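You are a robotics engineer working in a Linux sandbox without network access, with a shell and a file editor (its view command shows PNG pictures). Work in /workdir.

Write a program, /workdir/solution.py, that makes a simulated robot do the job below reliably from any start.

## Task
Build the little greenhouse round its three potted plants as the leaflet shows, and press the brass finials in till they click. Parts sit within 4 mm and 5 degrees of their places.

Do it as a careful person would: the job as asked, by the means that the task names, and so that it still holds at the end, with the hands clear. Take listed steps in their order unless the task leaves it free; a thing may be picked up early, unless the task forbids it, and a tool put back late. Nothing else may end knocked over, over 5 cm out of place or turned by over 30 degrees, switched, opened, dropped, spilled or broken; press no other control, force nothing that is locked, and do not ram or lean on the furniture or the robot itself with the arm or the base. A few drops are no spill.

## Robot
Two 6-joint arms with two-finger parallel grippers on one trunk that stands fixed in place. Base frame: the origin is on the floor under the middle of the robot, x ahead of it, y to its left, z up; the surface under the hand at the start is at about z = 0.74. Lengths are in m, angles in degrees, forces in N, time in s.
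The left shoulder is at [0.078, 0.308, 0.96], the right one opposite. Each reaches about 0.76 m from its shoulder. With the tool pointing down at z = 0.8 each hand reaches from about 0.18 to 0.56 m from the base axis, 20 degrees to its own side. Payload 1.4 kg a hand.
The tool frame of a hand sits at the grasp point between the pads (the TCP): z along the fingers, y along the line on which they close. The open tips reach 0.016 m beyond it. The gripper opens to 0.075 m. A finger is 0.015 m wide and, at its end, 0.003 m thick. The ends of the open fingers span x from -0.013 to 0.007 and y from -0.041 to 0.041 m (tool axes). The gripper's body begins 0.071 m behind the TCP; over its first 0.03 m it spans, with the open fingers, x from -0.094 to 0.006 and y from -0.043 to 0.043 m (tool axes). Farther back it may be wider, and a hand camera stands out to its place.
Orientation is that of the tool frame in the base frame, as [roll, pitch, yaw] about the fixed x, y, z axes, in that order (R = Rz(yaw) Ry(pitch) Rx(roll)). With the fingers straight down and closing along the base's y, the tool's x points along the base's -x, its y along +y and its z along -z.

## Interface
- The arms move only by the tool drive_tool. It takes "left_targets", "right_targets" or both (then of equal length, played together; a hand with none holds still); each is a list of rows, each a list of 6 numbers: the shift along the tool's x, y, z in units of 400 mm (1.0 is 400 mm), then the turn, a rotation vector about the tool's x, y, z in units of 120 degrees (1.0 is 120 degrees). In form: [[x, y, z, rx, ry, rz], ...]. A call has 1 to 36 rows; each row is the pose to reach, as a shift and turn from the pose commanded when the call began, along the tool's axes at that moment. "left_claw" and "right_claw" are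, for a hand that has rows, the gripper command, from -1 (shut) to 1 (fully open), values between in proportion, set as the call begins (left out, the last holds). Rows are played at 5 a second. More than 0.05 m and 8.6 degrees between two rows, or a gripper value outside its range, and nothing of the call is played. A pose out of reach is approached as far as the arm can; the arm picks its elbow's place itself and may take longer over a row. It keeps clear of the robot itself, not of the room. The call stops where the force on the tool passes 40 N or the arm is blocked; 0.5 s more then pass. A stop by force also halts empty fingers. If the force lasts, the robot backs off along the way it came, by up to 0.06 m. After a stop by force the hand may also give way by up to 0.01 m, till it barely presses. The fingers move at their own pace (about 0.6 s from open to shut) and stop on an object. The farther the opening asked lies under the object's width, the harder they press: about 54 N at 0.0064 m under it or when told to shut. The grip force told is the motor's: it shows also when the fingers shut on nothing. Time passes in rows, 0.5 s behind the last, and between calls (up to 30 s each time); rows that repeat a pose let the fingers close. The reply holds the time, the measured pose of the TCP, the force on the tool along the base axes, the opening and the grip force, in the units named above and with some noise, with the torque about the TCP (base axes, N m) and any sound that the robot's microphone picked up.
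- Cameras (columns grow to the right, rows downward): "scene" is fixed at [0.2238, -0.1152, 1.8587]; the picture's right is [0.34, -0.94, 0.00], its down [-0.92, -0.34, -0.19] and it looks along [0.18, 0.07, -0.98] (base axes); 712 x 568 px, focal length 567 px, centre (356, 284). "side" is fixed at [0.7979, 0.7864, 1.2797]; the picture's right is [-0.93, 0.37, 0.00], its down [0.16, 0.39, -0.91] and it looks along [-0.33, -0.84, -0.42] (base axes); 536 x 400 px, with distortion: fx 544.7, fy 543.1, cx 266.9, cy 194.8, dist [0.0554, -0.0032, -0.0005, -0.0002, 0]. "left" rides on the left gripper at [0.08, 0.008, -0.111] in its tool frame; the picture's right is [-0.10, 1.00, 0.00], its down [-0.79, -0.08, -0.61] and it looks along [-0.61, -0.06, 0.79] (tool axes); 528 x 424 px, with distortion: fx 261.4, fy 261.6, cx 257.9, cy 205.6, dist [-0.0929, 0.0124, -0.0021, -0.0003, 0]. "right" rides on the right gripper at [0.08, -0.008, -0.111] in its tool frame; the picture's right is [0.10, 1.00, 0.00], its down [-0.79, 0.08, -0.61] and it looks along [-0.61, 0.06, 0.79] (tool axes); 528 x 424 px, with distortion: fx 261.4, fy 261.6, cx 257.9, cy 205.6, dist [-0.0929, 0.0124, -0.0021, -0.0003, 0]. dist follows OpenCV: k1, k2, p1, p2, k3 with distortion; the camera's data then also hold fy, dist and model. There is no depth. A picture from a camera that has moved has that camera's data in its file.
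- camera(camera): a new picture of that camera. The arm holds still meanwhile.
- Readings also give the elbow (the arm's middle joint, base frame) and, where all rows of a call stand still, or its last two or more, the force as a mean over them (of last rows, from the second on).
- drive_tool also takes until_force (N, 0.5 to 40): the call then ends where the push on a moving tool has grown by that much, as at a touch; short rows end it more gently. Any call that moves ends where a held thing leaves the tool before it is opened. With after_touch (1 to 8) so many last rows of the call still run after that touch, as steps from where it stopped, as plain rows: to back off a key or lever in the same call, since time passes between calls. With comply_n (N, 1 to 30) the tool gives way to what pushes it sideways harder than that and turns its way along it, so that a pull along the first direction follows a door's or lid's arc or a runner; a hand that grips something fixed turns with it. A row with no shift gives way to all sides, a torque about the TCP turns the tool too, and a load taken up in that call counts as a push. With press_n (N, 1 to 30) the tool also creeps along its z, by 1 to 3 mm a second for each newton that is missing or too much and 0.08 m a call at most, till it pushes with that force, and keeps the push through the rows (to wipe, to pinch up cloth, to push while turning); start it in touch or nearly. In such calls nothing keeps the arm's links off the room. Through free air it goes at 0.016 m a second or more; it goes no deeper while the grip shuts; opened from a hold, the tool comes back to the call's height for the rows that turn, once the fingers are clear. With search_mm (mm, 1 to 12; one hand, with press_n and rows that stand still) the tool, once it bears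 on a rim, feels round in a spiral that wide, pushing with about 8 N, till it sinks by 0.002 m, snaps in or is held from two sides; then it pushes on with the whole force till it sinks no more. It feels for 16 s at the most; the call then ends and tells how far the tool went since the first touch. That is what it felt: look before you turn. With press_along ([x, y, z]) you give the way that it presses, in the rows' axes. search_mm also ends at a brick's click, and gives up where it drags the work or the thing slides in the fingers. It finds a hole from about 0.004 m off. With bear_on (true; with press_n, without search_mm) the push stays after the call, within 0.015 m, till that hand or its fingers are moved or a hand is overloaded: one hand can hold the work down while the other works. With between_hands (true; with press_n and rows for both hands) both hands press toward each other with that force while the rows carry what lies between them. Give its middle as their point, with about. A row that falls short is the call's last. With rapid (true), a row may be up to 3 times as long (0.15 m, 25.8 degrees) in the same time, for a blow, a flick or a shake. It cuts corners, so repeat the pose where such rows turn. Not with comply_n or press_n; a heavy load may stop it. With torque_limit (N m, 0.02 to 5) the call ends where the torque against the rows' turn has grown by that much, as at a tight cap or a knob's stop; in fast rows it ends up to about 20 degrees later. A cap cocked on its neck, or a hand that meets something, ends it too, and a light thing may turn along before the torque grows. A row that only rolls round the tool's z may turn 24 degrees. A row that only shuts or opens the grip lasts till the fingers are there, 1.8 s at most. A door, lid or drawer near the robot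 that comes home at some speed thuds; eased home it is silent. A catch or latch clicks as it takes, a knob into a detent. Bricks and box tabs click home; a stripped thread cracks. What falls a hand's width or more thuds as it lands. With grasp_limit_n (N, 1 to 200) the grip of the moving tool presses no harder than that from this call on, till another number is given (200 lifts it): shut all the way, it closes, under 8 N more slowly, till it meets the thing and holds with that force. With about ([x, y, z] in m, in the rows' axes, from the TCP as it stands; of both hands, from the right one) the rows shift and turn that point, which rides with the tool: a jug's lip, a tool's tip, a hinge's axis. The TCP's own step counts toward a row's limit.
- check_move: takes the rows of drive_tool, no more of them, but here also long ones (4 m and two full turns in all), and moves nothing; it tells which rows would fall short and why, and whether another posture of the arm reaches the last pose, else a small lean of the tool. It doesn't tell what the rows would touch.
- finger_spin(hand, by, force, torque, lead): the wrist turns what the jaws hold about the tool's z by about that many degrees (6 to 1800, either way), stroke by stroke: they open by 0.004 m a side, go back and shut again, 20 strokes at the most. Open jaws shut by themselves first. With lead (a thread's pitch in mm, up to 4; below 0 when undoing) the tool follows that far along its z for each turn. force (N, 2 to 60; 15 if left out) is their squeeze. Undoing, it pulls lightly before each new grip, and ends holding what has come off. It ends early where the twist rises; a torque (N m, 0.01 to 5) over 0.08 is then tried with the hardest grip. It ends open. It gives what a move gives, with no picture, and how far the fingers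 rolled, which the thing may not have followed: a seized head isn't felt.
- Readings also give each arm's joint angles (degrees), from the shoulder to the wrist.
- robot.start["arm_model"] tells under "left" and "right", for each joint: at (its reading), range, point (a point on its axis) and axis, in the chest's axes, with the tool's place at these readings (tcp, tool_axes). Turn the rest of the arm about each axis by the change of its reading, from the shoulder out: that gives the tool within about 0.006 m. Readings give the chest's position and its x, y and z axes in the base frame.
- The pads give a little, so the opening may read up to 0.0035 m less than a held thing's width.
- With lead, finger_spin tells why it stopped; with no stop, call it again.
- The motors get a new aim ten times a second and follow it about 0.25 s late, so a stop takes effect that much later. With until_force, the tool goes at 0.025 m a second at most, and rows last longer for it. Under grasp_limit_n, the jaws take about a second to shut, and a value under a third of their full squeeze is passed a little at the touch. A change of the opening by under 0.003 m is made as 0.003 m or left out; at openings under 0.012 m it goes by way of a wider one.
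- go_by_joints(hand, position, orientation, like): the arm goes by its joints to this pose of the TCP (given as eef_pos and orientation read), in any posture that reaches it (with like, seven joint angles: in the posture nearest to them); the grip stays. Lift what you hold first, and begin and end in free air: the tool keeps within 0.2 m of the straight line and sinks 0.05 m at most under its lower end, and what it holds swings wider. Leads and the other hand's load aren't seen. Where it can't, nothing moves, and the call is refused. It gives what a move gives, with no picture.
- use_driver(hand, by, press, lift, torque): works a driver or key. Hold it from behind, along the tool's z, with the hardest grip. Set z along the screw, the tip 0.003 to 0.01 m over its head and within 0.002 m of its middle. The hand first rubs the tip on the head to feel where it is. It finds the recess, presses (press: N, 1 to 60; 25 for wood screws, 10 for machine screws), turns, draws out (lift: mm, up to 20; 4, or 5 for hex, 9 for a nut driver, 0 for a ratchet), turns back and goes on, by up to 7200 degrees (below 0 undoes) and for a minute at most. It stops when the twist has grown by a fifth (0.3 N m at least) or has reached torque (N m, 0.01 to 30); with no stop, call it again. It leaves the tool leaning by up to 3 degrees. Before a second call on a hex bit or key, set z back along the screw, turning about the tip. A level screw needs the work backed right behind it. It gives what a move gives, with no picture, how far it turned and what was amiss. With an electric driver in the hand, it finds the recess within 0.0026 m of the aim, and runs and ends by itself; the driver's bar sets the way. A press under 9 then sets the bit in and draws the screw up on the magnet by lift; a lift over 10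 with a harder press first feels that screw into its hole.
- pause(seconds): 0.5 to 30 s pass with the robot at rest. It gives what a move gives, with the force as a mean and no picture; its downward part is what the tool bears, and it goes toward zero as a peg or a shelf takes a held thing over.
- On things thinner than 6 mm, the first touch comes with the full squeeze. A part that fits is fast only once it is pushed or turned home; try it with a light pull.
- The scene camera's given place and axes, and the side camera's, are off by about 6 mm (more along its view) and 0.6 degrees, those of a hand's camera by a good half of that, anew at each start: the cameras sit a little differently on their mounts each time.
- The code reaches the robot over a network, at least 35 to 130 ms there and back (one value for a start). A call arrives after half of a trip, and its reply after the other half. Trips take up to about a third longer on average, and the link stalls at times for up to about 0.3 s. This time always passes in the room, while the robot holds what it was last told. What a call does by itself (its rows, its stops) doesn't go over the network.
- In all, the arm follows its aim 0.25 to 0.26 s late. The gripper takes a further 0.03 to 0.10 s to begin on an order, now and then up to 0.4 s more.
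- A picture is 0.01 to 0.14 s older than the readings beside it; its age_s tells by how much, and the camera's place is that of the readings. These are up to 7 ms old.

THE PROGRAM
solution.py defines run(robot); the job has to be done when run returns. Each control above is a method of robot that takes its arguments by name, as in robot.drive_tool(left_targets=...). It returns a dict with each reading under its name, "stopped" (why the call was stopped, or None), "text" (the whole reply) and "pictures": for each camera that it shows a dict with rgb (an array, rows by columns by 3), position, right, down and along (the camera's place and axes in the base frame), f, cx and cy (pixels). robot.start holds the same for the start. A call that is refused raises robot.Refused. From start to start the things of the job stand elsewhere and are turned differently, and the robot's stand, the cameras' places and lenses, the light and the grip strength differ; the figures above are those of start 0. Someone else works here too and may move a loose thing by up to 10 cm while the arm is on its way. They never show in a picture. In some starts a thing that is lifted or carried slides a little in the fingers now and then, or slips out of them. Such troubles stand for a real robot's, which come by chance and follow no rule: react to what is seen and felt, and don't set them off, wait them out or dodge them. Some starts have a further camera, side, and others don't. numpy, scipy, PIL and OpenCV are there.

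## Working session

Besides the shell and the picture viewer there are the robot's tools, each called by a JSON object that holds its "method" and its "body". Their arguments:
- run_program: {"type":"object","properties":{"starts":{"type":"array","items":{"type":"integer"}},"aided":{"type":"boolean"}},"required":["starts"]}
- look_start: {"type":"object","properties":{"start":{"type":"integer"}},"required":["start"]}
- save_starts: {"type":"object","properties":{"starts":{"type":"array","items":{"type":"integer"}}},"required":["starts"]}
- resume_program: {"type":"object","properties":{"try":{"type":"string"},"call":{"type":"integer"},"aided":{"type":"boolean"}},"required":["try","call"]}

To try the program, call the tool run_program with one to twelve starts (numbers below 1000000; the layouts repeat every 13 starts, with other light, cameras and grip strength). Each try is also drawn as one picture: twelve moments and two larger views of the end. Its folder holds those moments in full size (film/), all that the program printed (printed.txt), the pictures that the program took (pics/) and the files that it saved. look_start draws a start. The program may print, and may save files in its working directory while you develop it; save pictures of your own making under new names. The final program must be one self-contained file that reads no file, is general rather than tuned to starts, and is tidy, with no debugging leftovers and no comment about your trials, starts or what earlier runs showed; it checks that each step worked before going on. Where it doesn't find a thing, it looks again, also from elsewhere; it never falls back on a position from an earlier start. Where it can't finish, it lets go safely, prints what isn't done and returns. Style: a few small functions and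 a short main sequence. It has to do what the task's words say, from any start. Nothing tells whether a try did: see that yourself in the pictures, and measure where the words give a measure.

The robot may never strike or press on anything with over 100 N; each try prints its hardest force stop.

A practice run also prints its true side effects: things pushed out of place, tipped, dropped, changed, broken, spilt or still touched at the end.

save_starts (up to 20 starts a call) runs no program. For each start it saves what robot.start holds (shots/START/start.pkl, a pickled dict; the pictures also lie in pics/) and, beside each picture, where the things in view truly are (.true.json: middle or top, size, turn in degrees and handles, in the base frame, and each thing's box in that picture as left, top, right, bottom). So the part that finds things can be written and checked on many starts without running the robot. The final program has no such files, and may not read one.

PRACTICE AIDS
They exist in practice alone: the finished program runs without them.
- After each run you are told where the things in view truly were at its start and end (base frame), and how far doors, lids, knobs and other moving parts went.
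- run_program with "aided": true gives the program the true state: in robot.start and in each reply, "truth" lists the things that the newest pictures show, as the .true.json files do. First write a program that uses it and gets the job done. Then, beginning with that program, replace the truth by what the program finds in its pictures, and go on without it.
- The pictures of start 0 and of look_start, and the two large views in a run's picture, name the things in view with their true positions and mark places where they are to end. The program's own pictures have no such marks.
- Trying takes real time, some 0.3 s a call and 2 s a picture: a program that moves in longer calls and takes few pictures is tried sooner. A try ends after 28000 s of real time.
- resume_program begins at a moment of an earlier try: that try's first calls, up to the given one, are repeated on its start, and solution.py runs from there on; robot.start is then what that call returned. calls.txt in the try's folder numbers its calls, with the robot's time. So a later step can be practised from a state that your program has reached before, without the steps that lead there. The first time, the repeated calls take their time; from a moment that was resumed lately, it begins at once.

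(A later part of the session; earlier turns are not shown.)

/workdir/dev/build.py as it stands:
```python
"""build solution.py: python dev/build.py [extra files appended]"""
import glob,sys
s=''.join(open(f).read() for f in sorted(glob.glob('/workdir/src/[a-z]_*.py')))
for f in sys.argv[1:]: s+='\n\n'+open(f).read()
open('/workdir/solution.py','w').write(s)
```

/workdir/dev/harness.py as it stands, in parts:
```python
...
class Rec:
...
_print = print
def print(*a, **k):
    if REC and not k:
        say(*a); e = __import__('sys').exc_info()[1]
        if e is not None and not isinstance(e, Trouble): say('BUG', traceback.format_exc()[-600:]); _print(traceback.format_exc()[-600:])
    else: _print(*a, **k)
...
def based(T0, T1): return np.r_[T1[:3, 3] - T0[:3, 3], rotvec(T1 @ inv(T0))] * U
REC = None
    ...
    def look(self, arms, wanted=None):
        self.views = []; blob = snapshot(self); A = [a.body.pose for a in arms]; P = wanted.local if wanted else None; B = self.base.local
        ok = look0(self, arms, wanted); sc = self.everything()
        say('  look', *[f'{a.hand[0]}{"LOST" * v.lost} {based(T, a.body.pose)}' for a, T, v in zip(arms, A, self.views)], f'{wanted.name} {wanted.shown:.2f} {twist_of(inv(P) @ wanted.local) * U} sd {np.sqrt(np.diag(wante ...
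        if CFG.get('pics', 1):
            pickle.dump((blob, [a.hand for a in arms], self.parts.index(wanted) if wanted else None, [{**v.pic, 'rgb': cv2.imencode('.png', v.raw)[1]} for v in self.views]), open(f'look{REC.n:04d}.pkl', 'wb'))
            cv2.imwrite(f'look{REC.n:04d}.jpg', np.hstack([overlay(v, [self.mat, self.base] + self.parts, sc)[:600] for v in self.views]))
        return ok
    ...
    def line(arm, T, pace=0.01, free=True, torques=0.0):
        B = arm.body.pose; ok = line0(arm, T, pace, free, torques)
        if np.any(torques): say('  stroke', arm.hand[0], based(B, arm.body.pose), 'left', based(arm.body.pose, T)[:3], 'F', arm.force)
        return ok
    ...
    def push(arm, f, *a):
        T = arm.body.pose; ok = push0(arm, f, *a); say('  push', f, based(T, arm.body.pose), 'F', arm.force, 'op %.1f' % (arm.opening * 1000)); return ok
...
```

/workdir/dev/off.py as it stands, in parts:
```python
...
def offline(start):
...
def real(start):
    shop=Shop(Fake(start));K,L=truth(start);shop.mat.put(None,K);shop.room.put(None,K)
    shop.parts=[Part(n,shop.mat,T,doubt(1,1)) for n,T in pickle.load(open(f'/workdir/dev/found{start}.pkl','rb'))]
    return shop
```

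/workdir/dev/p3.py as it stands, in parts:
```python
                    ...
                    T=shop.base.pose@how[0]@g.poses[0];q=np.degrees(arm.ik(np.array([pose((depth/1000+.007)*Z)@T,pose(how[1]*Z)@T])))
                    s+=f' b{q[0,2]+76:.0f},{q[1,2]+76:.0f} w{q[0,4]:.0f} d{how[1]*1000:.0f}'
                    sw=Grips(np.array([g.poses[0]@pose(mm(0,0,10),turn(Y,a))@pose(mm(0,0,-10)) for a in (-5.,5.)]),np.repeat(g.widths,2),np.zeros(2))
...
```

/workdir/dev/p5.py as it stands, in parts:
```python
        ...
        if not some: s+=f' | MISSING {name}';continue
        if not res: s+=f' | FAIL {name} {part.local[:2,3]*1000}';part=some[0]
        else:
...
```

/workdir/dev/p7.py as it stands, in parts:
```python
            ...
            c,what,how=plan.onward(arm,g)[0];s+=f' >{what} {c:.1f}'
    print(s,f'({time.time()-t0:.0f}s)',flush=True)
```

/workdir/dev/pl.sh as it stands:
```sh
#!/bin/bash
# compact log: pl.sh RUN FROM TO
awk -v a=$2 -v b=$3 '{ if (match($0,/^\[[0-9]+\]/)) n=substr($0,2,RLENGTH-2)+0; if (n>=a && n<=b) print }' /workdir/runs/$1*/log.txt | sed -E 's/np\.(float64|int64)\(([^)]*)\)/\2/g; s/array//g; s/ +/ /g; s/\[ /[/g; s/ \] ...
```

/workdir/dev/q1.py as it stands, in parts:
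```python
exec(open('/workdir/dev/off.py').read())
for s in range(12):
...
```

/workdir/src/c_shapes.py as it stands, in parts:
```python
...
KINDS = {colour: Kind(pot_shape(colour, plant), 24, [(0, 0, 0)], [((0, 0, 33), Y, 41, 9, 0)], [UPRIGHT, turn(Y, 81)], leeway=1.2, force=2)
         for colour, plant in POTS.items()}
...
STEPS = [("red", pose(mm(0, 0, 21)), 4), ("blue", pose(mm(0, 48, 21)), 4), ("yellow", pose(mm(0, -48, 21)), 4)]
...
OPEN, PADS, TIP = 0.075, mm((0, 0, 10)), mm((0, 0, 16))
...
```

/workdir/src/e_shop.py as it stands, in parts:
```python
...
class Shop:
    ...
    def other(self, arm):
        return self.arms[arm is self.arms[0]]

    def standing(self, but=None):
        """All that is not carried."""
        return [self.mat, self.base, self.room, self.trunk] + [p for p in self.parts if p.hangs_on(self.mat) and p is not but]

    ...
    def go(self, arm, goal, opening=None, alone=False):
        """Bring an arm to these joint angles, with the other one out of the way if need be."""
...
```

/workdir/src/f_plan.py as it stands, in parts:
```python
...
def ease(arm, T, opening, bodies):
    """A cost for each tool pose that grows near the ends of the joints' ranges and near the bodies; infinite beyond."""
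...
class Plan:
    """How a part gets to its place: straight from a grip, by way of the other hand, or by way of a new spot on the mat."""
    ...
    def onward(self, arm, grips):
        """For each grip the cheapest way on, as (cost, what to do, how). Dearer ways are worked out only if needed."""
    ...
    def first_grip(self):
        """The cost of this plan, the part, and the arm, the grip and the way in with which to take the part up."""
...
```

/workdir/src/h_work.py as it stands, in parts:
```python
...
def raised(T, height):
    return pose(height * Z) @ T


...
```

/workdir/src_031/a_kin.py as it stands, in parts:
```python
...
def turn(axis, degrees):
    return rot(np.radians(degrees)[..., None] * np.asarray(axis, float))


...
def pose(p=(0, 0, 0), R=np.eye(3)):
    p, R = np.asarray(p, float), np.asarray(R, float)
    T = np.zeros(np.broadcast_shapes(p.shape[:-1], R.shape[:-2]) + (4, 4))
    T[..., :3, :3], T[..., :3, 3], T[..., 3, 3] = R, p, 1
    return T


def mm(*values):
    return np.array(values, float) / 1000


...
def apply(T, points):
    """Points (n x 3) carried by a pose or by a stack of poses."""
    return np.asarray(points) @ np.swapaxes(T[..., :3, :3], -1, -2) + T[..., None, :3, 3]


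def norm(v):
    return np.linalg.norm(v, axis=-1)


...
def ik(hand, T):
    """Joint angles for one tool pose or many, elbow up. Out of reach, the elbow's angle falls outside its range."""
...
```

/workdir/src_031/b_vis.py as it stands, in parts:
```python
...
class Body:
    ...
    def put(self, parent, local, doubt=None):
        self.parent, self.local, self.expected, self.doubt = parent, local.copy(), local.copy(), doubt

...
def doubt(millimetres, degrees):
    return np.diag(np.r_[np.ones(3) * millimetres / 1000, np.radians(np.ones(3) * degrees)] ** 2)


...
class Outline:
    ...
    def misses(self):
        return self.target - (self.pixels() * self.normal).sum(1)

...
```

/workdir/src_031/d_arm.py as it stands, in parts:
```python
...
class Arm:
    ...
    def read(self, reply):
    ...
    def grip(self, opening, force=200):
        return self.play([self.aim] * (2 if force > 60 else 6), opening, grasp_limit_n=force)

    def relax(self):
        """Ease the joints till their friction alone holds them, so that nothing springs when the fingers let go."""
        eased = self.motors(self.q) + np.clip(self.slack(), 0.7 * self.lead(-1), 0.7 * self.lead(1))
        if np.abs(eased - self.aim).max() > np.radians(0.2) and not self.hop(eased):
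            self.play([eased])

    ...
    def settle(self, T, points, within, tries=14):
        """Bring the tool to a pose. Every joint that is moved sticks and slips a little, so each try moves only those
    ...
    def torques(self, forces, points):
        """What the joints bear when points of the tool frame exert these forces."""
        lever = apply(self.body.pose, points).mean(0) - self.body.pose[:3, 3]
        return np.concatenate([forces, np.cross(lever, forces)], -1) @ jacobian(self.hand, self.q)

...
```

```bash
cd /workdir && cat > dev/q2.py <<'EOF'
exec(open('/workdir/dev/off.py').read())
KINDS['wide'].skews=KINDS['narrow'].skews=np.array([0])
ST=eval(sys.argv[1]);A,B=eval(sys.argv[2])
for start in map(int,sys.argv[3:]):
  for ox,dy,yaw in ST:
    try: shop=real(start)
    except: shop=offline(start)
    K=shop.mat.pose;shop.mat.put(None,pose((ox/1000,K[1,3]+dy/1000,K[2,3]),turn(Z,float(yaw))))
    s=f'S{start} oy{K[1,3]*1000:.0f} {ox},{dy},{yaw}';t0=time.time()
    for i,(name,place,depth) in enumerate(STEPS[:B]):
        res=[];some=[p for p in shop.parts if p.name==name and p.home is None]
        if not some: continue
        for part in some if i>=A else ():
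            plan=Plan(shop,part,place,depth/1000)
            c,_,*g=plan.first_grip()
            if np.isfinite(c): res.append((c,part,plan,g))
        if i<A: part=some[0]
        elif not res: s+=f' | FAIL {name}';part=some[0]
        else:
            c,part,plan,(arm,g,way)=min(res,key=lambda r:r[0]);t=f' | {name[:2]} {c:.1f}{arm.hand[0]}';c0=c
            for k in range(4):
                c,what,how=plan.onward(arm,g)[0];t+='>'*(what=='pass')+'P'*(what=='park')
                if what!='pass':break
                arm,g=shop.other(arm),how
            if what=='place':
                t+=f' d{how[1]*1000:.0f}'*bool(how[1])
                if name in ('wide','narrow'):
                    T=shop.base.pose@how[0]@g.poses[0];q=np.degrees(arm.ik(np.array([pose((depth/1000+.007)*Z)@T,pose(how[1]*Z)@T])))
                    t+=f' t{np.degrees(np.arccos(np.clip(-g.poses[0][2,2],-1,1))):.0f} b{q[:,2].min()+76:.0f} w{q[0,4]:.0f}'
            s+=t
        part.put(shop.base,place,doubt(.5,.5));part.home=place
    print(s,f'({time.time()-t0:.0f}s)',flush=True)
EOF
(python dev/q2.py "[(500,0,6),(480,0,8),(470,0,0),(450,0,0),(430,0,0),(450,0,8)]" "(7,11)" 0 6 > /tmp/a.txt &  python dev/q2.py "[(500,0,6),(480,0,8),(470,0,0),(450,0,0),(430,0,0),(450,0,8)]" "(7,11)" 7 3 > /tmp/b.txt; wait); cat /tmp/a.txt /tmp/b.txt
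```

```text
S0 oy-115 500,0,6 | wi 9.3l t60 b24 w-45 | wi 3.7l t45 b39 w-30 | na 1.9r t30 b61 w-4 | na 3.1r t45 b65 w-21 (11s)
S0 oy-115 480,0,8 | wi 6.4l t60 b38 w-42 | wi 3.1l t38 b37 w-23 | na 0.7r t23 b60 w-2 | na 1.8r t38 b63 w-17 (14s)
S0 oy-115 470,0,0 | wi 7.4r t53 b36 w52 | wi 4.5l t53 b53 w-38 | na 0.7r t23 b66 w-6 | na 1.8r t38 b59 w-22 (17s)
S0 oy-115 450,0,0 | wi 4.3r t45 b43 w45 | wi 2.4l t38 b39 w-26 | na 0.7r t23 b72 w-6 | na 1.4r t30 b56 w-18 (13s)
S0 oy-115 430,0,0 | wi 2.6r t38 b48 w37 | wi 1.9l t38 b43 w-25 | na 0.5r t15 b67 w-4 | na 1.3r t30 b58 w-19 (14s)
S0 oy-115 450,0,8 | wi 4.8l t53 b41 w-37 | wi 2.1l t38 b40 w-21 | na 0.5r t15 b57 w-2 | na 1.3r t30 b59 w-14 (11s)
S6 oy-15 500,0,6 | wi 6.4l t53 b29 w-45 | wi 3.5l t45 b53 w-34 | na 8.1l d9 t60 b35 w47 | na 1.3l t30 b43 w18 (12s)
S6 oy-15 480,0,8 | wi 4.5l t53 b43 w-43 | wi 1.4l t30 b43 w-21 | na 7.0r d18 t53 b94 w-19 | na 0.8l t23 b41 w15 (12s)
S6 oy-15 470,0,0 | wi 5.4l d18 t45 b46 w-43 | wi 11.0r> t30 b43 w-24 | na 4.7l t53 b41 w39 | na 0.7l t23 b44 w12 (16s)
S6 oy-15 450,0,0 | wi 4.2l t45 b33 w-40 | wi 1.4l t30 b45 w-23 | na 4.4l t45 b31 w34 | na 0.7l t23 b51 w12 (17s)
S6 oy-15 430,0,0 | wi 3.1l t45 b42 w-39 | wi 1.1l t23 b44 w-17 | na 3.6l t45 b37 w35 | na 0.5l t15 b45 w8 (17s)
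S6 oy-15 450,0,8 | wi 3.0l t38 b34 w-30 | wi 1.3l t30 b51 w-20 | na 4.3r t53 b94 w-19 | na 0.7l t23 b52 w15 (14s)
S7 oy-65 500,0,6 | wi 7.2l t60 b34 w-48 | wi 3.0l t45 b45 w-32 | na 5.1r t53 b91 w-13 | na 1.9l t38 b43 w26 (11s)
S7 oy-65 480,0,8 | wi 5.2l t53 b37 w-41 | wi 1.9l t38 b44 w-25 | na 2.0r t30 b66 w-7 | na 1.7l t30 b39 w22 (15s)
S7 oy-65 470,0,0 | wi 6.9l t60 b38 w-51 | wi 5.4l t53 b59 w-39 | na 3.2r t30 b73 w-12 | na 1.4l t30 b44 w18 (17s)
S7 oy-65 450,0,0 | wi 5.2l t53 b37 w-45 | wi 1.8l t30 b41 w-22 | na 2.0r t30 b75 w-12 | na 1.2l t23 b36 w14 (13s)
S7 oy-65 430,0,0 | wi 4.1l t45 b34 w-37 | wi 1.4l t30 b45 w-21 | na 1.8r t38 b88 w-16 | na 0.7l t23 b44 w14 (15s)
S7 oy-65 450,0,8 | wi 3.7l t45 b38 w-34 | wi 1.5l t30 b40 w-18 | na 0.7r t23 b64 w-5 | na 1.2l t23 b36 w17 (14s)
S3 oy35 500,0,6 | wi 5.1l d9 t38 b35 w-35 | FAIL wide | na 4.6l t53 b44 w39 | na 0.7l t23 b46 w12 (9s)
S3 oy35 480,0,8 | wi 3.6l t45 b36 w-39 | wi 1.2l t23 b42 w-17 | na 4.4l t45 b31 w35 | na 0.7l t23 b54 w13 (12s)
S3 oy35 470,0,0 | wi 3.8l d18 t38 b39 w-36 | FAIL wide | na 2.9l t38 b31 w26 | na 0.7l t15 b41 w6 (13s)
S3 oy35 450,0,0 | wi 2.7l t30 b41 w-29 | wi 2.3l t30 b54 w-24 | na 2.0l t38 b39 w27 | na 0.5l t15 b49 w7 (15s)
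S3 oy35 430,0,0 | wi 2.0l t38 b39 w-34 | wi 0.9l t15 b48 w-12 | na 1.8l t38 b46 w27 | na 0.5l t15 b56 w7 (14s)
S3 oy35 450,0,8 | wi 2.0l t38 b40 w-32 | wi 1.1l t15 b43 w-11 | na 3.2l t45 b42 w36 | na 0.5l t15 b52 w9 (18s)
```

```bash
cd /workdir && cat > dev/x11.py <<'EOF'
arm=shop.arms[0]
def things():
    r=REC.camera(camera='scene');t=r['truth'];t=t['things'] if isinstance(t,dict) else t
    return [(x['name'],np.array(x['centre'])) for x in t]
T0=things()
def board(prev=[np.eye(4)]):
    now=things();A,B=[],[]
    for n,c in T0:
        m=[(norm(d-apply(prev[0],c)[0]),i) for i,(k,d) in enumerate(now) if k==n]
        if m and min(m)[0]<.025 and 'pot' not in n: A.append(c);B.append(now[min(m)[1]][1])
    A,B=np.array(A),np.array(B);a,b=A-A.mean(0),B-B.mean(0);th=np.degrees(np.arctan2((a[:,0]*b[:,1]-a[:,1]*b[:,0]).sum(),(a[:,:2]*b[:,:2]).sum()))
    prev[0]=pose(B.mean(0),turn(Z,th))@pose(-A.mean(0));o=shop.mat.pose[:3,3]
    return f'board {(apply(prev[0],o)[0]-o)*1000} yaw {th:.1f}'
k=int(round(shop.mat.pose[0,3]*100))
def best(T,op):
    c=ease(arm,T,op,[b for b in shop.standing() if b is not shop.mat]);return T[c.argmin()]
if shop.mat.pose[1,3]>0:
    T=best(np.array([shop.mat.pose@pose(mm(-165,200,2),turn(Z,a)@turn(Y,180.))@pose(-TIP[0]) for a in (90.,-90.)]),.035)
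    shop.go(arm,arm.ik(raised(T,.07)),.036);shop.look([arm]);arm.line(raised(T,.02));arm.settle(raised(T,.015),PADS,(.0015,.002,.03));arm.line(T);arm.settle(T,PADS,(.0015,.001,.03));arm.grip(0.)
    _print('A op',arm.opening,board());down=0
else:
    T=shop.mat.pose@pose(mm(-110,30,0),turn(Y,180.-15*(k>50)))@pose(-TIP[0])
    shop.go(arm,arm.ik(raised(T,.07)),0.);shop.look([arm]);arm.line(raised(T,.006));arm.line(raised(T,-.002),free=False);down=20;arm.push(down,TIP)
    _print('B',based(T,arm.body.pose),arm.force,board())
for s,goal in ((-1,.04),(1,0.)):
    for f in range(2,31,2):
        G=pose(-goal*X)@T;left=arm.misses(G,TIP)[0,0]*s
        if left<.002: break
        arm.line(pose((np.clip(arm.misses(G,TIP)[0,0],-.01,.01)-arm.misses(G,TIP)[0,0])*X)@G,.004,False,arm.torques(s*f*X-down*Z,TIP))
        _print('  f',f,'tip',(apply(arm.body.pose,TIP)-apply(T,TIP))[0]*1000,based(T,arm.body.pose)[3:],'F',arm.force,board(),flush=True)
arm.relax();arm.grip(.036*(down==0));arm.line(raised(T,.07));_print(board())
EOF
echo '{"extra":"/workdir/dev/x11.py","pics":0}' > dev/cfg.json; python dev/build.py dev/harness.py
```

```text
(no output)
```

{"method": "run_program", "body": {"starts": [0,1,11,9], "aided": true}}

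```text
start 0: the program ran to its end; ended at 82 s after 41 calls; force stops 0; side effects: gh pot0 is still touched; picture: runs/035_start0/film.png
truly, at the start (base frame, m): small aloe pot middle [0.428, -0.05, 0.778], turned -70.0 degrees; small moss pot middle [0.546, 0.198, 0.778], turned 32.0 degrees; small houseleek pot middle [0.428, -0.193, 0.778], turned -149.0 degrees; corner post middle [0.66, 0.25, 0.816], turned -90.0 degrees; corner post middle [0.6, 0.25, 0.816], turned -90.0 degrees; corner post middle [0.54, 0.25, 0.816], turned -90.0 degrees; corner post middle [0.48, 0.25, 0.816], turned -90.0 degrees; wide pane middle [0.67, 0.11, 0.798], turned -90.0 degrees; narrow pane middle [0.566, 0.11, 0.798], turned -90.0 degrees; wide pane middle [0.618, 0.11, 0.798], turned -90.0 degrees; narrow pane middle [0.514, 0.11, 0.798], turned -90.0 degrees; eaves frame middle [0.625, -0.37, 0.755], turned -90.0 degrees; ridge bar middle [0.447, -0.475, 0.758], turned 0.0 degrees; gable middle [0.455, 0.11, 0.776], turned -90.0 degrees; roof pane middle [0.495, -0.34, 0.758], turned -90.0 degrees; gable middle [0.395, 0.11, 0.776], turned -90.0 degrees
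truly, at the end (base frame, m): small aloe pot middle [0.428, -0.05, 0.778], turned -70.0 degrees; small moss pot middle [0.546, 0.198, 0.778], turned 32.0 degrees; small houseleek pot middle [0.428, -0.193, 0.778], turned -149.0 degrees; corner post middle [0.66, 0.25, 0.816], turned -90.0 degrees; corner post middle [0.6, 0.25, 0.816], turned -90.0 degrees; corner post middle [0.54, 0.25, 0.816], turned -90.0 degrees; corner post middle [0.48, 0.25, 0.816], turned -90.0 degrees; wide pane middle [0.67, 0.11, 0.798], turned -90.0 degrees; narrow pane middle [0.566, 0.11, 0.798], turned -90.0 degrees; wide pane middle [0.618, 0.11, 0.798], turned -90.0 degrees; narrow pane middle [0.514, 0.11, 0.798], turned -90.0 degrees; eaves frame middle [0.625, -0.37, 0.755], turned -90.0 degrees; ridge bar middle [0.447, -0.475, 0.758], turned 0.0 degrees; gable middle [0.455, 0.11, 0.776], turned -90.0 degrees; roof pane middle [0.495, -0.34, 0.758], turned -90.0 degrees; gable middle [0.395, 0.11, 0.776], turned -90.0 degrees
Traceback (most recent call last):
  File "solution.py", line 2397, in run
    if CFG.get('extra'): globals().update(locals()); exec(open(CFG['extra']).read(), globals()); return
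                                                     ~~~~^^^^^^^^^^^^^^^^^^^^^^^^^^^^^^^^^^^^^^
  File "<string>", line 23, in <module>
  File "solution.py", line 1232, in go
    raise Trouble(f"no clear way for the {arm.hand} arm")
<run_path>.Trouble: no clear way for the left arm
[41] END 0 t=82 real=66

start 1: the program ran to its end; ended at 116 s after 86 calls; force stops 0; side effects: none; picture: runs/035_start1/film.png
truly, at the start (base frame, m): small aloe pot middle [0.343, -0.107, 0.778], turned -30.0 degrees; small moss pot middle [0.261, 0.081, 0.778], turned -154.0 degrees; small houseleek pot middle [0.302, -0.008, 0.778], turned 85.0 degrees; corner post middle [0.56, 0.35, 0.816], turned -90.0 degrees; corner post middle [0.5, 0.35, 0.816], turned -90.0 degrees; corner post middle [0.44, 0.35, 0.816], turned -90.0 degrees; corner post middle [0.38, 0.35, 0.816], turned -90.0 degrees; wide pane middle [0.57, 0.21, 0.798], turned -90.0 degrees; narrow pane middle [0.466, 0.21, 0.798], turned -90.0 degrees; wide pane middle [0.518, 0.21, 0.798], turned -90.0 degrees; narrow pane middle [0.414, 0.21, 0.798], turned -90.0 degrees; eaves frame middle [0.525, -0.27, 0.755], turned -90.0 degrees; ridge bar middle [0.347, -0.375, 0.758], turned 0.0 degrees; gable middle [0.355, 0.21, 0.776], turned -90.0 degrees; roof pane middle [0.395, -0.24, 0.758], turned -90.0 degrees; gable middle [0.295, 0.21, 0.776], turned -90.0 degrees
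truly, at the end (base frame, m): small aloe pot middle [0.343, -0.107, 0.778], turned -30.0 degrees; small moss pot middle [0.261, 0.081, 0.778], turned -154.0 degrees; small houseleek pot middle [0.298, -0.01, 0.778], turned 91.0 degrees; corner post middle [0.56, 0.35, 0.816], turned -90.0 degrees; corner post middle [0.5, 0.35, 0.816], turned -90.0 degrees; corner post middle [0.44, 0.35, 0.816], turned -90.0 degrees; corner post middle [0.38, 0.35, 0.816], turned -90.0 degrees; wide pane middle [0.57, 0.21, 0.798], turned -90.0 degrees; narrow pane middle [0.466, 0.21, 0.798], turned -90.0 degrees; wide pane middle [0.518, 0.21, 0.798], turned -90.0 degrees; narrow pane middle [0.414, 0.21, 0.798], turned -90.0 degrees; eaves frame middle [0.525, -0.27, 0.755], turned -90.0 degrees; ridge bar middle [0.347, -0.375, 0.758], turned 0.0 degrees; gable middle [0.355, 0.21, 0.776], turned -90.0 degrees; roof pane middle [0.395, -0.24, 0.758], turned -90.0 degrees; gable middle [0.295, 0.21, 0.776], turned -90.0 degrees
B [-2.3  3.4 -0.7  1.   0.8  0. ] [ 0.4 -1.3 23.2] board [0. 0. 0.] yaw 0.0
  f 2 tip [-5.1  3.4 -1.3] [-0.2 -1.   0.4] F [ 5.8  0.9 19.1] board [0. 0. 0.] yaw 0.0
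  f 4 tip [-8.9  5.4 -1.8] [ 0.2 -0.8  0.7] F [ 8.  -0.2 16.9] board [0. 0. 0.] yaw 0.0
  f 6 tip [-10.    5.4  -1.7] [ 0.1 -1.   0.8] F [ 9.9  0.  17. ] board [0. 0. 0.] yaw 0.0
  f 8 tip [-11.    5.4  -1.6] [ 0.1 -1.3  1. ] F [12.8  0.6 16.7] board [0. 0. 0.] yaw 0.0
  f 10 tip [-11.2   4.9  -1.5] [ 0.5 -0.9  0.9] F [11.1  3.5 20.1] board [0. 0. 0.] yaw 0.0
  f 12 tip [-18.6   5.5  -1.9] [ 0.4 -0.2  0.9] F [14.7 -0.2 17. ] board [0. 0. 0.] yaw 0.0
  f 14 tip [-30.8   4.5  -2. ] [0.1 1.  0.6] F [15.9  0.5 18.9] board [0. 0. 0.] yaw 0.0
  f 16 tip [-47.8   4.9  -1.7] [0.7 1.6 0. ] F [15.6 -0.9 18.2] board [0. 0. 0.] yaw 0.0
  f 2 tip [-37.4   2.2  -1.1] [0.6 0.5 0.3] F [-6.   0.9 22.2] board [0. 0. 0.] yaw 0.0
  f 4 tip [-36.1   3.   -0.8] [ 1.   1.9 -0. ] F [-7.6  1.2 21.5] board [0. 0. 0.] yaw 0.0
  f 6 tip [-35.4   3.2  -0.7] [ 1.   1.9 -0. ] F [-9.  -1.5 15.1] board [0. 0. 0.] yaw 0.0
  f 8 tip [-35.4   3.4  -0.6] [ 1.   1.9 -0.2] F [-13.    0.3  14.3] board [0. 0. 0.] yaw 0.0
  f 10 tip [-34.4   3.7  -0.6] [ 0.9  1.8 -0.5] F [-12.6   0.5  15.2] board [0. 0. 0.] yaw 0.0
  f 12 tip [-32.7   3.5  -0.7] [ 0.8  1.6 -0.3] F [-13.    1.4  16.1] board [0. 0. 0.] yaw 0.0
  f 14 tip [-30.3   2.3  -0.8] [ 0.7  1.4 -0.3] F [-18.7   2.8  21.6] board [0. 0. 0.] yaw 0.0
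  f 16 tip [-21.4   3.7  -0.8] [ 1.1  0.2 -0.8] F [-19.3   2.9  23. ] board [0. 0. 0.] yaw 0.0
  f 18 tip [-4.9  3.9 -0.8] [ 1.1 -1.3 -0.3] F [-21.    2.6  20.7] board [0. 0. 0.] yaw 0.0
  f 20 tip [12.2  4.9 -0.6] [ 1.  -2.5  0.1] F [-18.8   2.4  21.8] board [0. 0. 0.] yaw 0.0
board [0. 0. 0.] yaw 0.0
[86] END 0 t=116 real=122

start 11: the program ran to its end; ended at 122 s after 89 calls; force stops 0; side effects: gh pot1 on the floor; picture: runs/035_start11/film.png
truly, at the start (base frame, m): small aloe pot middle [0.305, -0.068, 0.778], turned 89.0 degrees; small moss pot middle [0.297, 0.225, 0.778], turned -99.0 degrees; small houseleek pot middle [0.389, -0.007, 0.778], turned 7.0 degrees; corner post middle [0.61, 0.4, 0.816], turned -90.0 degrees; corner post middle [0.55, 0.4, 0.816], turned -90.0 degrees; corner post middle [0.49, 0.4, 0.816], turned -90.0 degrees; corner post middle [0.43, 0.4, 0.816], turned -90.0 degrees; wide pane middle [0.62, 0.26, 0.798], turned -90.0 degrees; narrow pane middle [0.516, 0.26, 0.798], turned -90.0 degrees; wide pane middle [0.568, 0.26, 0.798], turned -90.0 degrees; narrow pane middle [0.464, 0.26, 0.798], turned -90.0 degrees; eaves frame middle [0.575, -0.22, 0.755], turned -90.0 degrees; ridge bar middle [0.336, -0.314, 0.758], turned -5.0 degrees; gable middle [0.405, 0.26, 0.776], turned -90.0 degrees; roof pane middle [0.445, -0.19, 0.758], turned -90.0 degrees; gable middle [0.345, 0.26, 0.776], turned -90.0 degrees
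truly, at the end (base frame, m): small aloe pot middle [0.306, -0.066, 0.778], turned 89.0 degrees; small moss pot middle [-0.207, 0.839, 0.021], turned -127.0 degrees; small houseleek pot middle [0.391, -0.006, 0.778], turned 7.0 degrees; corner post middle [0.614, 0.4, 0.816], turned -90.0 degrees; corner post middle [0.554, 0.4, 0.816], turned -91.0 degrees; corner post middle [0.494, 0.401, 0.816], turned -90.0 degrees; corner post middle [0.434, 0.401, 0.816], turned -90.0 degrees; wide pane middle [0.625, 0.26, 0.799], turned -90.0 degrees; narrow pane middle [0.519, 0.26, 0.798], turned -90.0 degrees; wide pane middle [0.571, 0.26, 0.798], turned -90.0 degrees; narrow pane middle [0.467, 0.261, 0.798], turned -90.0 degrees; eaves frame middle [0.576, -0.22, 0.755], turned -90.0 degrees; ridge bar middle [0.337, -0.313, 0.758], turned -5.0 degrees; gable middle [0.408, 0.261, 0.776], turned -90.0 degrees; roof pane middle [0.446, -0.19, 0.758], turned -90.0 degrees; gable middle [0.348, 0.261, 0.776], turned -90.0 degrees
[46] REPLY drive_tool None thud
A op 0.0187 board [0. 0. 0.] yaw 0.0
  f 2 tip [-3.2  1.6 -1.5] [-0.2 -0.9  0.3] F [ 8.4  1.  -4.3] board [0. 0. 0.] yaw 0.0
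  f 4 tip [-4.4  1.6 -1.5] [ 0.5 -1.   0.2] F [11.1  1.8 -1.7] board [0. 0. 0.] yaw 0.0
  f 6 tip [-7.6  1.7 -2.6] [ 0.5 -0.8  0.2] F [13.9  0.9 -4.6] board [0. 0. 0.] yaw 0.0
  f 8 tip [-14.4   1.5  -2.6] [ 0.6 -0.3  0.2] F [13.7  2.3 -3.2] board [-4.1  0.4 -0. ] yaw 0.5
  f 10 tip [-23.2   1.   -2.6] [0.3 0.1 0.4] F [14.5  2.  -0.7] board [-10.1   1.2   0.2] yaw 1.1
  f 12 tip [-37.6  -0.1  -2.6] [0.  0.9 1.3] F [14.7 -0.3 -2. ] board [-19.8   2.9   0.2] yaw 2.2
[63] REPLY drive_tool stopped in row 4 (left hand): the arm was blocked; the commanded pose is now the measured one None
  f 14 tip [-41.   -1.4  -1.5] [-0.2  0.5  2.7] F [-0.5 -1.2 -0.1] board [-27.7   4.3   0.1] yaw 3.0
  f 2 tip [-39.1  -1.6  -1.3] [-0.   1.6  2.7] F [-8.6 -1.1  2.5] board [-27.7   4.3   0.1] yaw 3.0
  f 4 tip [-38.   -1.2  -1.6] [-0.   1.8  2.7] F [-12.4  -1.3   4.3] board [-27.7   4.3   0.1] yaw 3.0
  f 6 tip [-37.7  -1.2  -1.7] [-0.1  1.8  2.7] F [-15.   -2.    3.2] board [-27.7   4.3   0.1] yaw 3.0
  f 8 tip [-36.9  -1.3  -1.7] [-0.1  1.8  2.7] F [-16.9  -1.3   3.1] board [-27.7   4.3   0.1] yaw 3.0
  f 10 tip [-36.8  -1.2  -1.7] [-0.1  1.7  2.7] F [-16.7  -3.2   2. ] board [-27.7   4.3   0.1] yaw 3.0
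  f 12 tip [-36.   -1.1  -1.6] [-0.1  1.6  2.8] F [-18.4  -3.3   2.2] board [-27.6   4.3   0.1] yaw 3.0
[78] REPLY drive_tool stopped in row 6 (left hand): the arm was blocked; the commanded pose is now the measured one None
  f 14 tip [-21.4   0.7  -0.9] [ 0.1 -0.6  1.6] F [ 0.2 -0.9 -0.3] board [-13.4   3.6   0.2] yaw 1.5
[81] REPLY drive_tool stopped in row 7 (left hand): the arm was blocked; the commanded pose is now the measured one None
  f 16 tip [-7.   2.3 -0.6] [ 0.4 -1.1  0.7] F [ 0.1 -1.2 -0.5] board [-3.7  1.9  0.2] yaw 0.5
[84] REPLY drive_tool stopped in row 7 (left hand): the arm was blocked; the commanded pose is now the measured one None
  f 18 tip [ 2.6  2.7 -0.5] [ 0.7 -1.1  0.1] F [ 1.8  0.1 -0.5] board [2.5 0.4 0.2] yaw -0.3
board [2.3 0.4 0.1] yaw -0.3
[89] END 0 t=122 real=146

start 9: the program ran to its end; ended at 108 s after 85 calls; force stops 0; side effects: gh pot1 on the floor; picture: runs/035_start9/film.png
truly, at the start (base frame, m): small aloe pot middle [0.271, 0.096, 0.778], turned -54.0 degrees; small moss pot middle [0.247, -0.067, 0.778], turned -82.0 degrees; small houseleek pot middle [0.443, 0.176, 0.778], turned -101.0 degrees; corner post middle [0.56, 0.4, 0.816], turned -90.0 degrees; corner post middle [0.5, 0.4, 0.816], turned -90.0 degrees; corner post middle [0.44, 0.4, 0.816], turned -90.0 degrees; corner post middle [0.38, 0.4, 0.816], turned -90.0 degrees; wide pane middle [0.57, 0.26, 0.798], turned -90.0 degrees; narrow pane middle [0.466, 0.26, 0.798], turned -90.0 degrees; wide pane middle [0.518, 0.26, 0.798], turned -90.0 degrees; narrow pane middle [0.414, 0.26, 0.798], turned -90.0 degrees; eaves frame middle [0.525, -0.22, 0.755], turned -90.0 degrees; ridge bar middle [0.347, -0.325, 0.758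], turned 0.0 degrees; gable middle [0.355, 0.26, 0.776], turned -90.0 degrees; roof pane middle [0.395, -0.19, 0.758], turned -90.0 degrees; gable middle [0.295, 0.26, 0.776], turned -90.0 degrees
truly, at the end (base frame, m): small aloe pot middle [0.302, 0.118, 0.778], turned -58.0 degrees; small moss pot middle [0.285, -0.199, 0.021], turned -149.0 degrees; small houseleek pot middle [0.478, 0.186, 0.778], turned -105.0 degrees; corner post middle [0.615, 0.402, 0.816], turned -94.0 degrees; corner post middle [0.555, 0.406, 0.816], turned -94.0 degrees; corner post middle [0.495, 0.41, 0.816], turned -94.0 degrees; corner post middle [0.435, 0.414, 0.816], turned -94.0 degrees; wide pane middle [0.614, 0.262, 0.798], turned -94.0 degrees; narrow pane middle [0.509, 0.269, 0.799], turned -94.0 degrees; wide pane middle [0.563, 0.265, 0.798], turned -94.0 degrees; narrow pane middle [0.457, 0.273, 0.799], turned -94.0 degrees; eaves frame middle [0.536, -0.214, 0.755], turned -94.0 degrees; ridge bar middle [0.351, -0.307, 0.758], turned -4.0 degrees; gable middle [0.4, 0.276, 0.776], turned -94.0 degrees; roof pane middle [0.407, -0.175, 0.758], turned -94.0 degrees; gable middle [0.341, 0.28, 0.776], turned -94.0 degrees
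A op 0.0188 board [0. 0. 0.] yaw 0.0
  f 2 tip [-6.9 -1.1 -1.3] [-0.7 -0.7  0.1] F [7.4 0.  0.5] board [0. 0. 0.] yaw 0.0
  f 4 tip [-8.  -1.4 -1. ] [-0.8 -1.7  0.1] F [10.9 -0.5 -3.5] board [0. 0. 0.] yaw 0.0
  f 6 tip [-10.   -1.9  -1.1] [-0.5 -1.7  0.1] F [10.7  0.1 -3.2] board [-0.7  0.1  0. ] yaw 0.1
  f 8 tip [-14.9  -1.5  -2.2] [-0.4 -1.2  0.1] F [12.8 -3.5 -3.5] board [-2.6  0.6 -0. ] yaw 0.3
  f 10 tip [-15.3  -1.5  -2.3] [-0.4 -1.2  0.1] F [13.8 -2.2 -1.3] board [-2.6  0.6 -0. ] yaw 0.3
  f 12 tip [-15.3  -1.5  -2.3] [-0.4 -1.2  0.1] F [13.5 -2.9 -1.2] board [-2.8  0.6  0. ] yaw 0.3
  f 14 tip [-15.5  -1.5  -2.3] [-0.4 -1.1  0.1] F [13.4 -1.7 -1. ] board [-2.8  0.6  0. ] yaw 0.3
  f 16 tip [-15.5  -1.5  -2.3] [-0.4 -1.1  0.1] F [13.1 -2.1 -0.7] board [-2.8  0.6  0. ] yaw 0.3
  f 18 tip [-15.5  -1.5  -2.3] [-0.4 -1.1  0.1] F [13.4 -2.5 -0.6] board [-2.8  0.6  0. ] yaw 0.3
  f 20 tip [-15.6  -1.5  -2.3] [-0.4 -1.1  0.1] F [13.7 -2.2 -1.8] board [-2.8  0.6  0. ] yaw 0.3
  f 22 tip [-15.6  -1.5  -2.3] [-0.4 -1.1  0.1] F [13.1 -2.6 -1.4] board [-2.8  0.6  0. ] yaw 0.3
  f 24 tip [-15.6  -1.5  -2.3] [-0.4 -1.1  0.1] F [13.1 -2.1 -0.8] board [-2.8  0.6  0. ] yaw 0.3
  f 26 tip [-15.7  -1.5  -2.3] [-0.4 -1.1  0.1] F [13.5 -2.9 -1.4] board [-2.9  0.6 -0. ] yaw 0.3
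  f 28 tip [-15.7  -1.5  -2.3] [-0.4 -1.1  0.1] F [12.8 -2.5 -0.7] board [-2.9  0.6 -0. ] yaw 0.3
  f 30 tip [-15.7  -1.5  -2.3] [-0.4 -1.1  0.1] F [13.9 -3.1 -1.3] board [-2.9  0.6 -0. ] yaw 0.3
[80] REPLY drive_tool stopped in row 12 (left hand): the arm was blocked; the commanded pose is now the measured one thud, thud
  f 2 tip [36.4 21.7 14.9] [  5.5 -12.6  -2.8] F [-0.2  0.4 -0.3] board [ 0.8 10.7  0.1] yaw 1.1
board [-0.3 12.   0.1] yaw 1.0
[85] END 0 t=108 real=120
```

```bash
cd /workdir && (python dev/q2.py "[(560,0,0),(520,4,4.3),(475,8,9)]" "(9,19)" 0 6 > /tmp/a.txt &  python dev/q2.py "[(560,0,0),(520,4,4.3),(475,8,9)]" "(9,19)" 7 3 > /tmp/b.txt; wait); cat /tmp/a.txt /tmp/b.txt; dev/pl.sh 032_start39 1150 1500 | grep -v "blur\|stroke" | head -70
```

```text
S0 oy-115 560,0,0 | na 8.6l> t30 b47 w-7 | na 5.2l t53 b36 w31 | ea 2.6r | ga 0.9r | ga 1.4r | ri 11.8r | fi 8.5lP | fi 13.1lP | ro 4.7r | ro 0.8r (26s)
S0 oy-115 520,4,4.3 | na 3.2r t30 b63 w-5 | na 4.1l t45 b33 w31 | ea 1.7r | ga 0.7r | ga 0.9r | ri 3.8r | fi 8.1lP | fi 11.9lP | ro 3.9r | ro 0.7r (29s)
S0 oy-115 475,8,9 | na 0.7r t23 b60 w-2 | na 1.8r t38 b64 w-17 | ea 1.7r | ga 0.5r | ga 0.7r | ri 1.1r | fi 9.3lP | fi 11.3lP | ro 2.7r | ro 0.6r (28s)
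S6 oy-15 560,0,0 | na 9.1l d9 t60 b31 w40 | na 3.2l t45 b47 w20 | ea 2.8r | ga 1.4r | ga 1.4l | ri 14.9r | fi 8.8lP | fi 4.4l | ro 6.4l | ro 1.1r (26s)
S6 oy-15 520,4,4.3 | na 8.2l d9 t60 b35 w45 | na 1.5l t30 b41 w17 | ea 2.5r | ga 0.9r | ga 0.9l | ri 9.1rP | fi 6.0r | fi 3.9l | ro 4.3l | ro 0.9r (30s)
S6 oy-15 475,8,9 | na 7.1r d18 t53 b94 w-19 | na 0.7l t23 b46 w15 | ea 2.0r | ga 0.7r | ga 0.7l | ri 8.0r | fi 5.8r | fi 4.1l | ro 3.1l | ro 0.7r (8s)
S7 oy-65 560,0,0 | na 8.6l> t38 b57 w-12 | na 3.7l t45 b37 w24 | ea 3.0r | ga 0.9r | ga 2.3l | ri 8.0r | fi 4.1r | fi 4.5l | ro 4.7r | ro 1.3r (19s)
S7 oy-65 520,4,4.3 | na 9.0l> t30 b53 w-8 | na 2.3l t38 b36 w24 | ea 2.7r | ga 0.7r | ga 1.4l | ri 4.3r | fi 4.0r | fi 7.7l | ro 4.1r | ro 1.3r (20s)
S7 oy-65 475,8,9 | na 2.0r t30 b66 w-7 | na 1.4l t30 b43 w22 | ea 1.7r | ga 0.5r | ga 0.8l | ri 1.6r | fi 5.0r | fi 16.0lP | ro 3.0r | ro 0.6r (26s)
S3 oy35 560,0,0 | na 5.9l t53 b31 w32 | na 13.1l>> t38 b47 w14 | ea 3.3r | ga 3.0r | ga 1.0l | ri 8.8r | fi 8.0lP | fi 7.3l | ro 4.7l | ro 1.2r (24s)
S3 oy35 520,4,4.3 | na 4.7l t53 b42 w37 | na 1.2l t23 b37 w10 | ea 2.7r | ga 1.4r | ga 0.7l | ri 5.9r | fi 7.4lP | fi 7.0l | ro 3.6l | ro 1.1r (26s)
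S3 oy35 475,8,9 | na 3.8l t45 b35 w35 | na 0.5l t15 b44 w8 | ea 2.4r | ga 0.9r | ga 0.5l | ri 4.0r | fi 7.4lP | fi 7.4lP | ro 2.4l | ro 0.9r (24s)
[1152] look l [0 -1.1 0.8] r [-0.3 -0.3 -0.2] gable 0.52 [-0.1 3.8 0 -0.5 0.2 0.1]
[1164] settle True 12 [0.3 -0.5 2.2] [0.1 0.8 0] n 0.8 bend 48
[1166] look l [-0.4 0.5 -1.4] r [-0.1 0 -0.1] gable 0.55 [-0.1 0 0.1 0 0 -0.1]
[1169] settle True 3 [0.6 -0.2 2.1] [0.3 0.7 0.1] n 0.9 bend 48
[1170] dip 10.8 [-0.2 0.4 -7.9] F [-2.1 1.3 0.2]
[1170] sink True 0 [[0.4, -0.2, -2.3], [0.4, -0.3, -1.6]] F [-2.1 1.3 0.2]
[1171] sink True 1 [[1.4, -0.1, 0.5], [1.4, -0.2, 0.5]] F [-3.1 3.7 -2.]
[1174] look l [0.3 -0.1 0.9] r [0 0.1 0] gable 0.45 [0 0 0.1 -0.1 -0.1 -0.1]
[1178] look l [-0.4 -0.3 -0.4] r [0 -0.1 -0.1] gable 0.43 [0 0.2 0.1 0 0 0]
[1178] DONE gable [0 0 0.4 0 0.1 -0.2]
[1178] === 14 ridge t=1961 real=1879
[1183] stock ri 0.98 ro 0.94 fi 0.54 fi 0.71 ro 0.77
[1183] take ('ridge', 'right', 'at', ([-112.6, -360.3, 1.1]), 'tilt', 37.0, 'skew', 0, ([0 , 5.5, 18.1]))
[1186] look r [0.9 3.3 -0.3] ridge 0.99 [-0.5 0.2 -0.2 -0.3 -0.1 0.8]
[1188] look r [0 1.1 -0.1] ridge 0.92 [0.6 0 -0.2 -0.1 -2.1 0]
[1190] look r [0.1 0.2 0] ridge 0.85 [0.1 -0.2 -0.2 -0.1 -0.3 0]
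[1193] settle True 2 [1.2 -0.1 0.1] [-0.2 -0.6 -0.1] n 1.0 bend 109
[1196] set_in_place ('right', 'opening', 11.1, 'tilt', 37.0, 'drop', 0.0)
[1202] look r [-0.1 -0.6 0.5] l [-0.4 0 0.1] ridge 0.73 [0.2 -1.1 -0.2 -0.1 0 -0.1]
[1207] settle True 5 [0.1 -0.4 0.2] [-0.2 -0.5 -0.2] n 0.9 bend 43
[1209] look r [0.1 -1.4 0.2] l [-0.2 -0.1 0] ridge 0.79 [0 0 0 0 0 0]
[1211] settle True 2 [0.4 -0.1 0] [0.1 -0.4 -0.2] n 0.9 bend 43
[1212] dip 12.3 [-0.6 -0.1 -14.1] F [-4.1 -1.6 -1.2]
[1212] sink True 0 [[1.3, -0.1, 3.0], [0.8, 0.1, 1.4]] F [-4.1 -1.6 -1.2]
[1213] sink True 1 [[0.2, -0.0, -0.4], [0.5, -0.1, -0.5]] F [6.5 1.2 1.8]
[1216] look r [0.2 -0.1 0] l [-0.2 -0.2 -0.1] ridge 0.79 [0 -0.2 0 -0.4 -0.1 -0.1]
[1220] look r [0.3 -0.3 1.] l [0 0 0] ridge 0.87 [-0.1 0.2 -0.1 -0.1 -0.1 -0.1]
[1220] DONE ridge [0.3 -0.1 0.4 0.2 0.1 0]
[1220] === 15 finial t=2027 real=1939
[1225] stock ro 0.92 fi 0.48 fi 0.71 ro 0.76
[1225] move_base (([0., 0., 0]),)
[1225] shove (([-66., -80., 11.]), ([0.9, -0.4, 0]), 25, 'from', ([-2.3, 20.9, -22.1]))
[1228] look r [-0.6 1.7 -0.3] 
[1236] look r [0.2 -0.9 -0.8] BASE [8.8 12.9 -16.1]
[1236] shove (([-50., 100., 11.]), ([-0.4, -0.9, 0]), 25, 'from', ([8.8, 12.9, -16.1]))
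[1239] look l [0.2 0.5 -0.6] 
[1246] look l [-1.1 0.6 -0.8] BASE [3.7 -3.2 -11.2]
[1246] shove (([66., 80., 11.]), ([-0.9, 0.4, 0]), 25, 'from', ([3.7, -3.2, -11.2]))
[1246] shove (([66., 80., 11.]), ([-1., 0., 0]), 25, 'from', ([3.7, -3.2, -11.2]))
[1246] shove (([50., -100., 11.]), ([0.4, 0.9, 0]), 25, 'from', ([3.7, -3.2, -11.2]))
[1251] look r [0.3 -1.6 0.3] 
[1262] look r [-0.6 -0.7 -0.9] BASE [10 16.6 -3.7]
[1262] shove (([0., 100., 11.]), ([-0.4, -0.9, 0]), 22, 'from', ([10 , 16.6, -3.7]))
[1266] look l [1.8 2.6 -0.4] BASE [8.9 18.5 -3.4]
[1277] look l [-1.5 -1.1 -0.6] BASE [6.5 3.8 -1.4]
[1277] take ('finial', 'left', 'at', ([-214.5, 242.9, 5.9]), 'tilt', 0.0, 'skew', 0, ([-12., 0., 19.]))
[1281] look l [3.4 1. 1.2] finial 0.70 [0.1 1.4 5.5 10.4 -0.1 0]
[1281] A setback: the finial is out of reach.
[1289] stock ro 0.93 fi 0.63 fi 0.70 ro 0.76
[1289] take ('finial', 'left', 'at', ([-210.7, 247.1, 5.9]), 'tilt', 15.0, 'skew', 0, ([-11.6, 0 , 15.9]))
[1292] look l [1.2 0.1 -0.2] finial 0.64 [-0.3 0.3 0.3 0.1 -0.1 0]
[1294] look l [-0.1 -0.5 -0.1] finial 0.64 [0 0.1 0 0 0 0]
[1296] look l [0.2 0.2 0.1] finial 0.61 [0 0 0 0 0 0]
[1303] settle True 6 [0.8 -0.5 0.1] [0.4 0 -0.1] n 0.8 bend 112
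[1306] set_down ('left', ([438. , -39.6, 754.9]))
[1309] look l [0.5 0.4 -0.9] finial 0.71 [-2.1 0.1 1.5 0.1 -0.6 0]
[1310] sink False 0 [[-6.7, 7.5, -8.1]] F [0 0.4 1.]
[1311] A setback: something is in the way of laying the finial down.
[1311] set_down ('left', ([409.7, -36.5, 754.9]))
[1314] look l [1.8 2. -0.1] finial 0.79 [-0.2 0 -0.2 -0.1 0.3 0]
[1318] sink False 3 [[-2.1, 2.6, -2.9]] F [0.8 0.5 7.4]
[1324] stock ro 0.94 fi 0.44 fi 0.62 ro 0.77
[1324] take ('finial', 'right', 'at', ([-141.6, 73.8, 5.9]), 'tilt', 45.0, 'skew', 0, ([-8.5, 0 , 27.5]))
[1327] look r [0.8 -2. -0.9] finial 0.86 [0 -3.4 0.2 4.1 0 0]
[1329] look r [0.2 -0.7 -0.5] finial 0.81 [0 -0.1 0.1 -0.5 0 0]
[1331] look r [0 -0.2 -0.2] finial 0.84 [-0.1 0.1 0.1 0.2 -0.1 0]
[1346] settle False 14 [0.3 0.4 -1.6] [1.4 0.8 0.2] n 1.1 bend 116
[1349] set_in_place ('right', 'opening', 11.3, 'tilt', 46.0, 'drop', 0.0)
[1355] look r [0.3 1.7 1.7] l [-0.4 -0.9 0] finial 0.59 [-1.1 -0.2 -4.7 0.2 1.5 -0.1]
[1355] hold_down right
```

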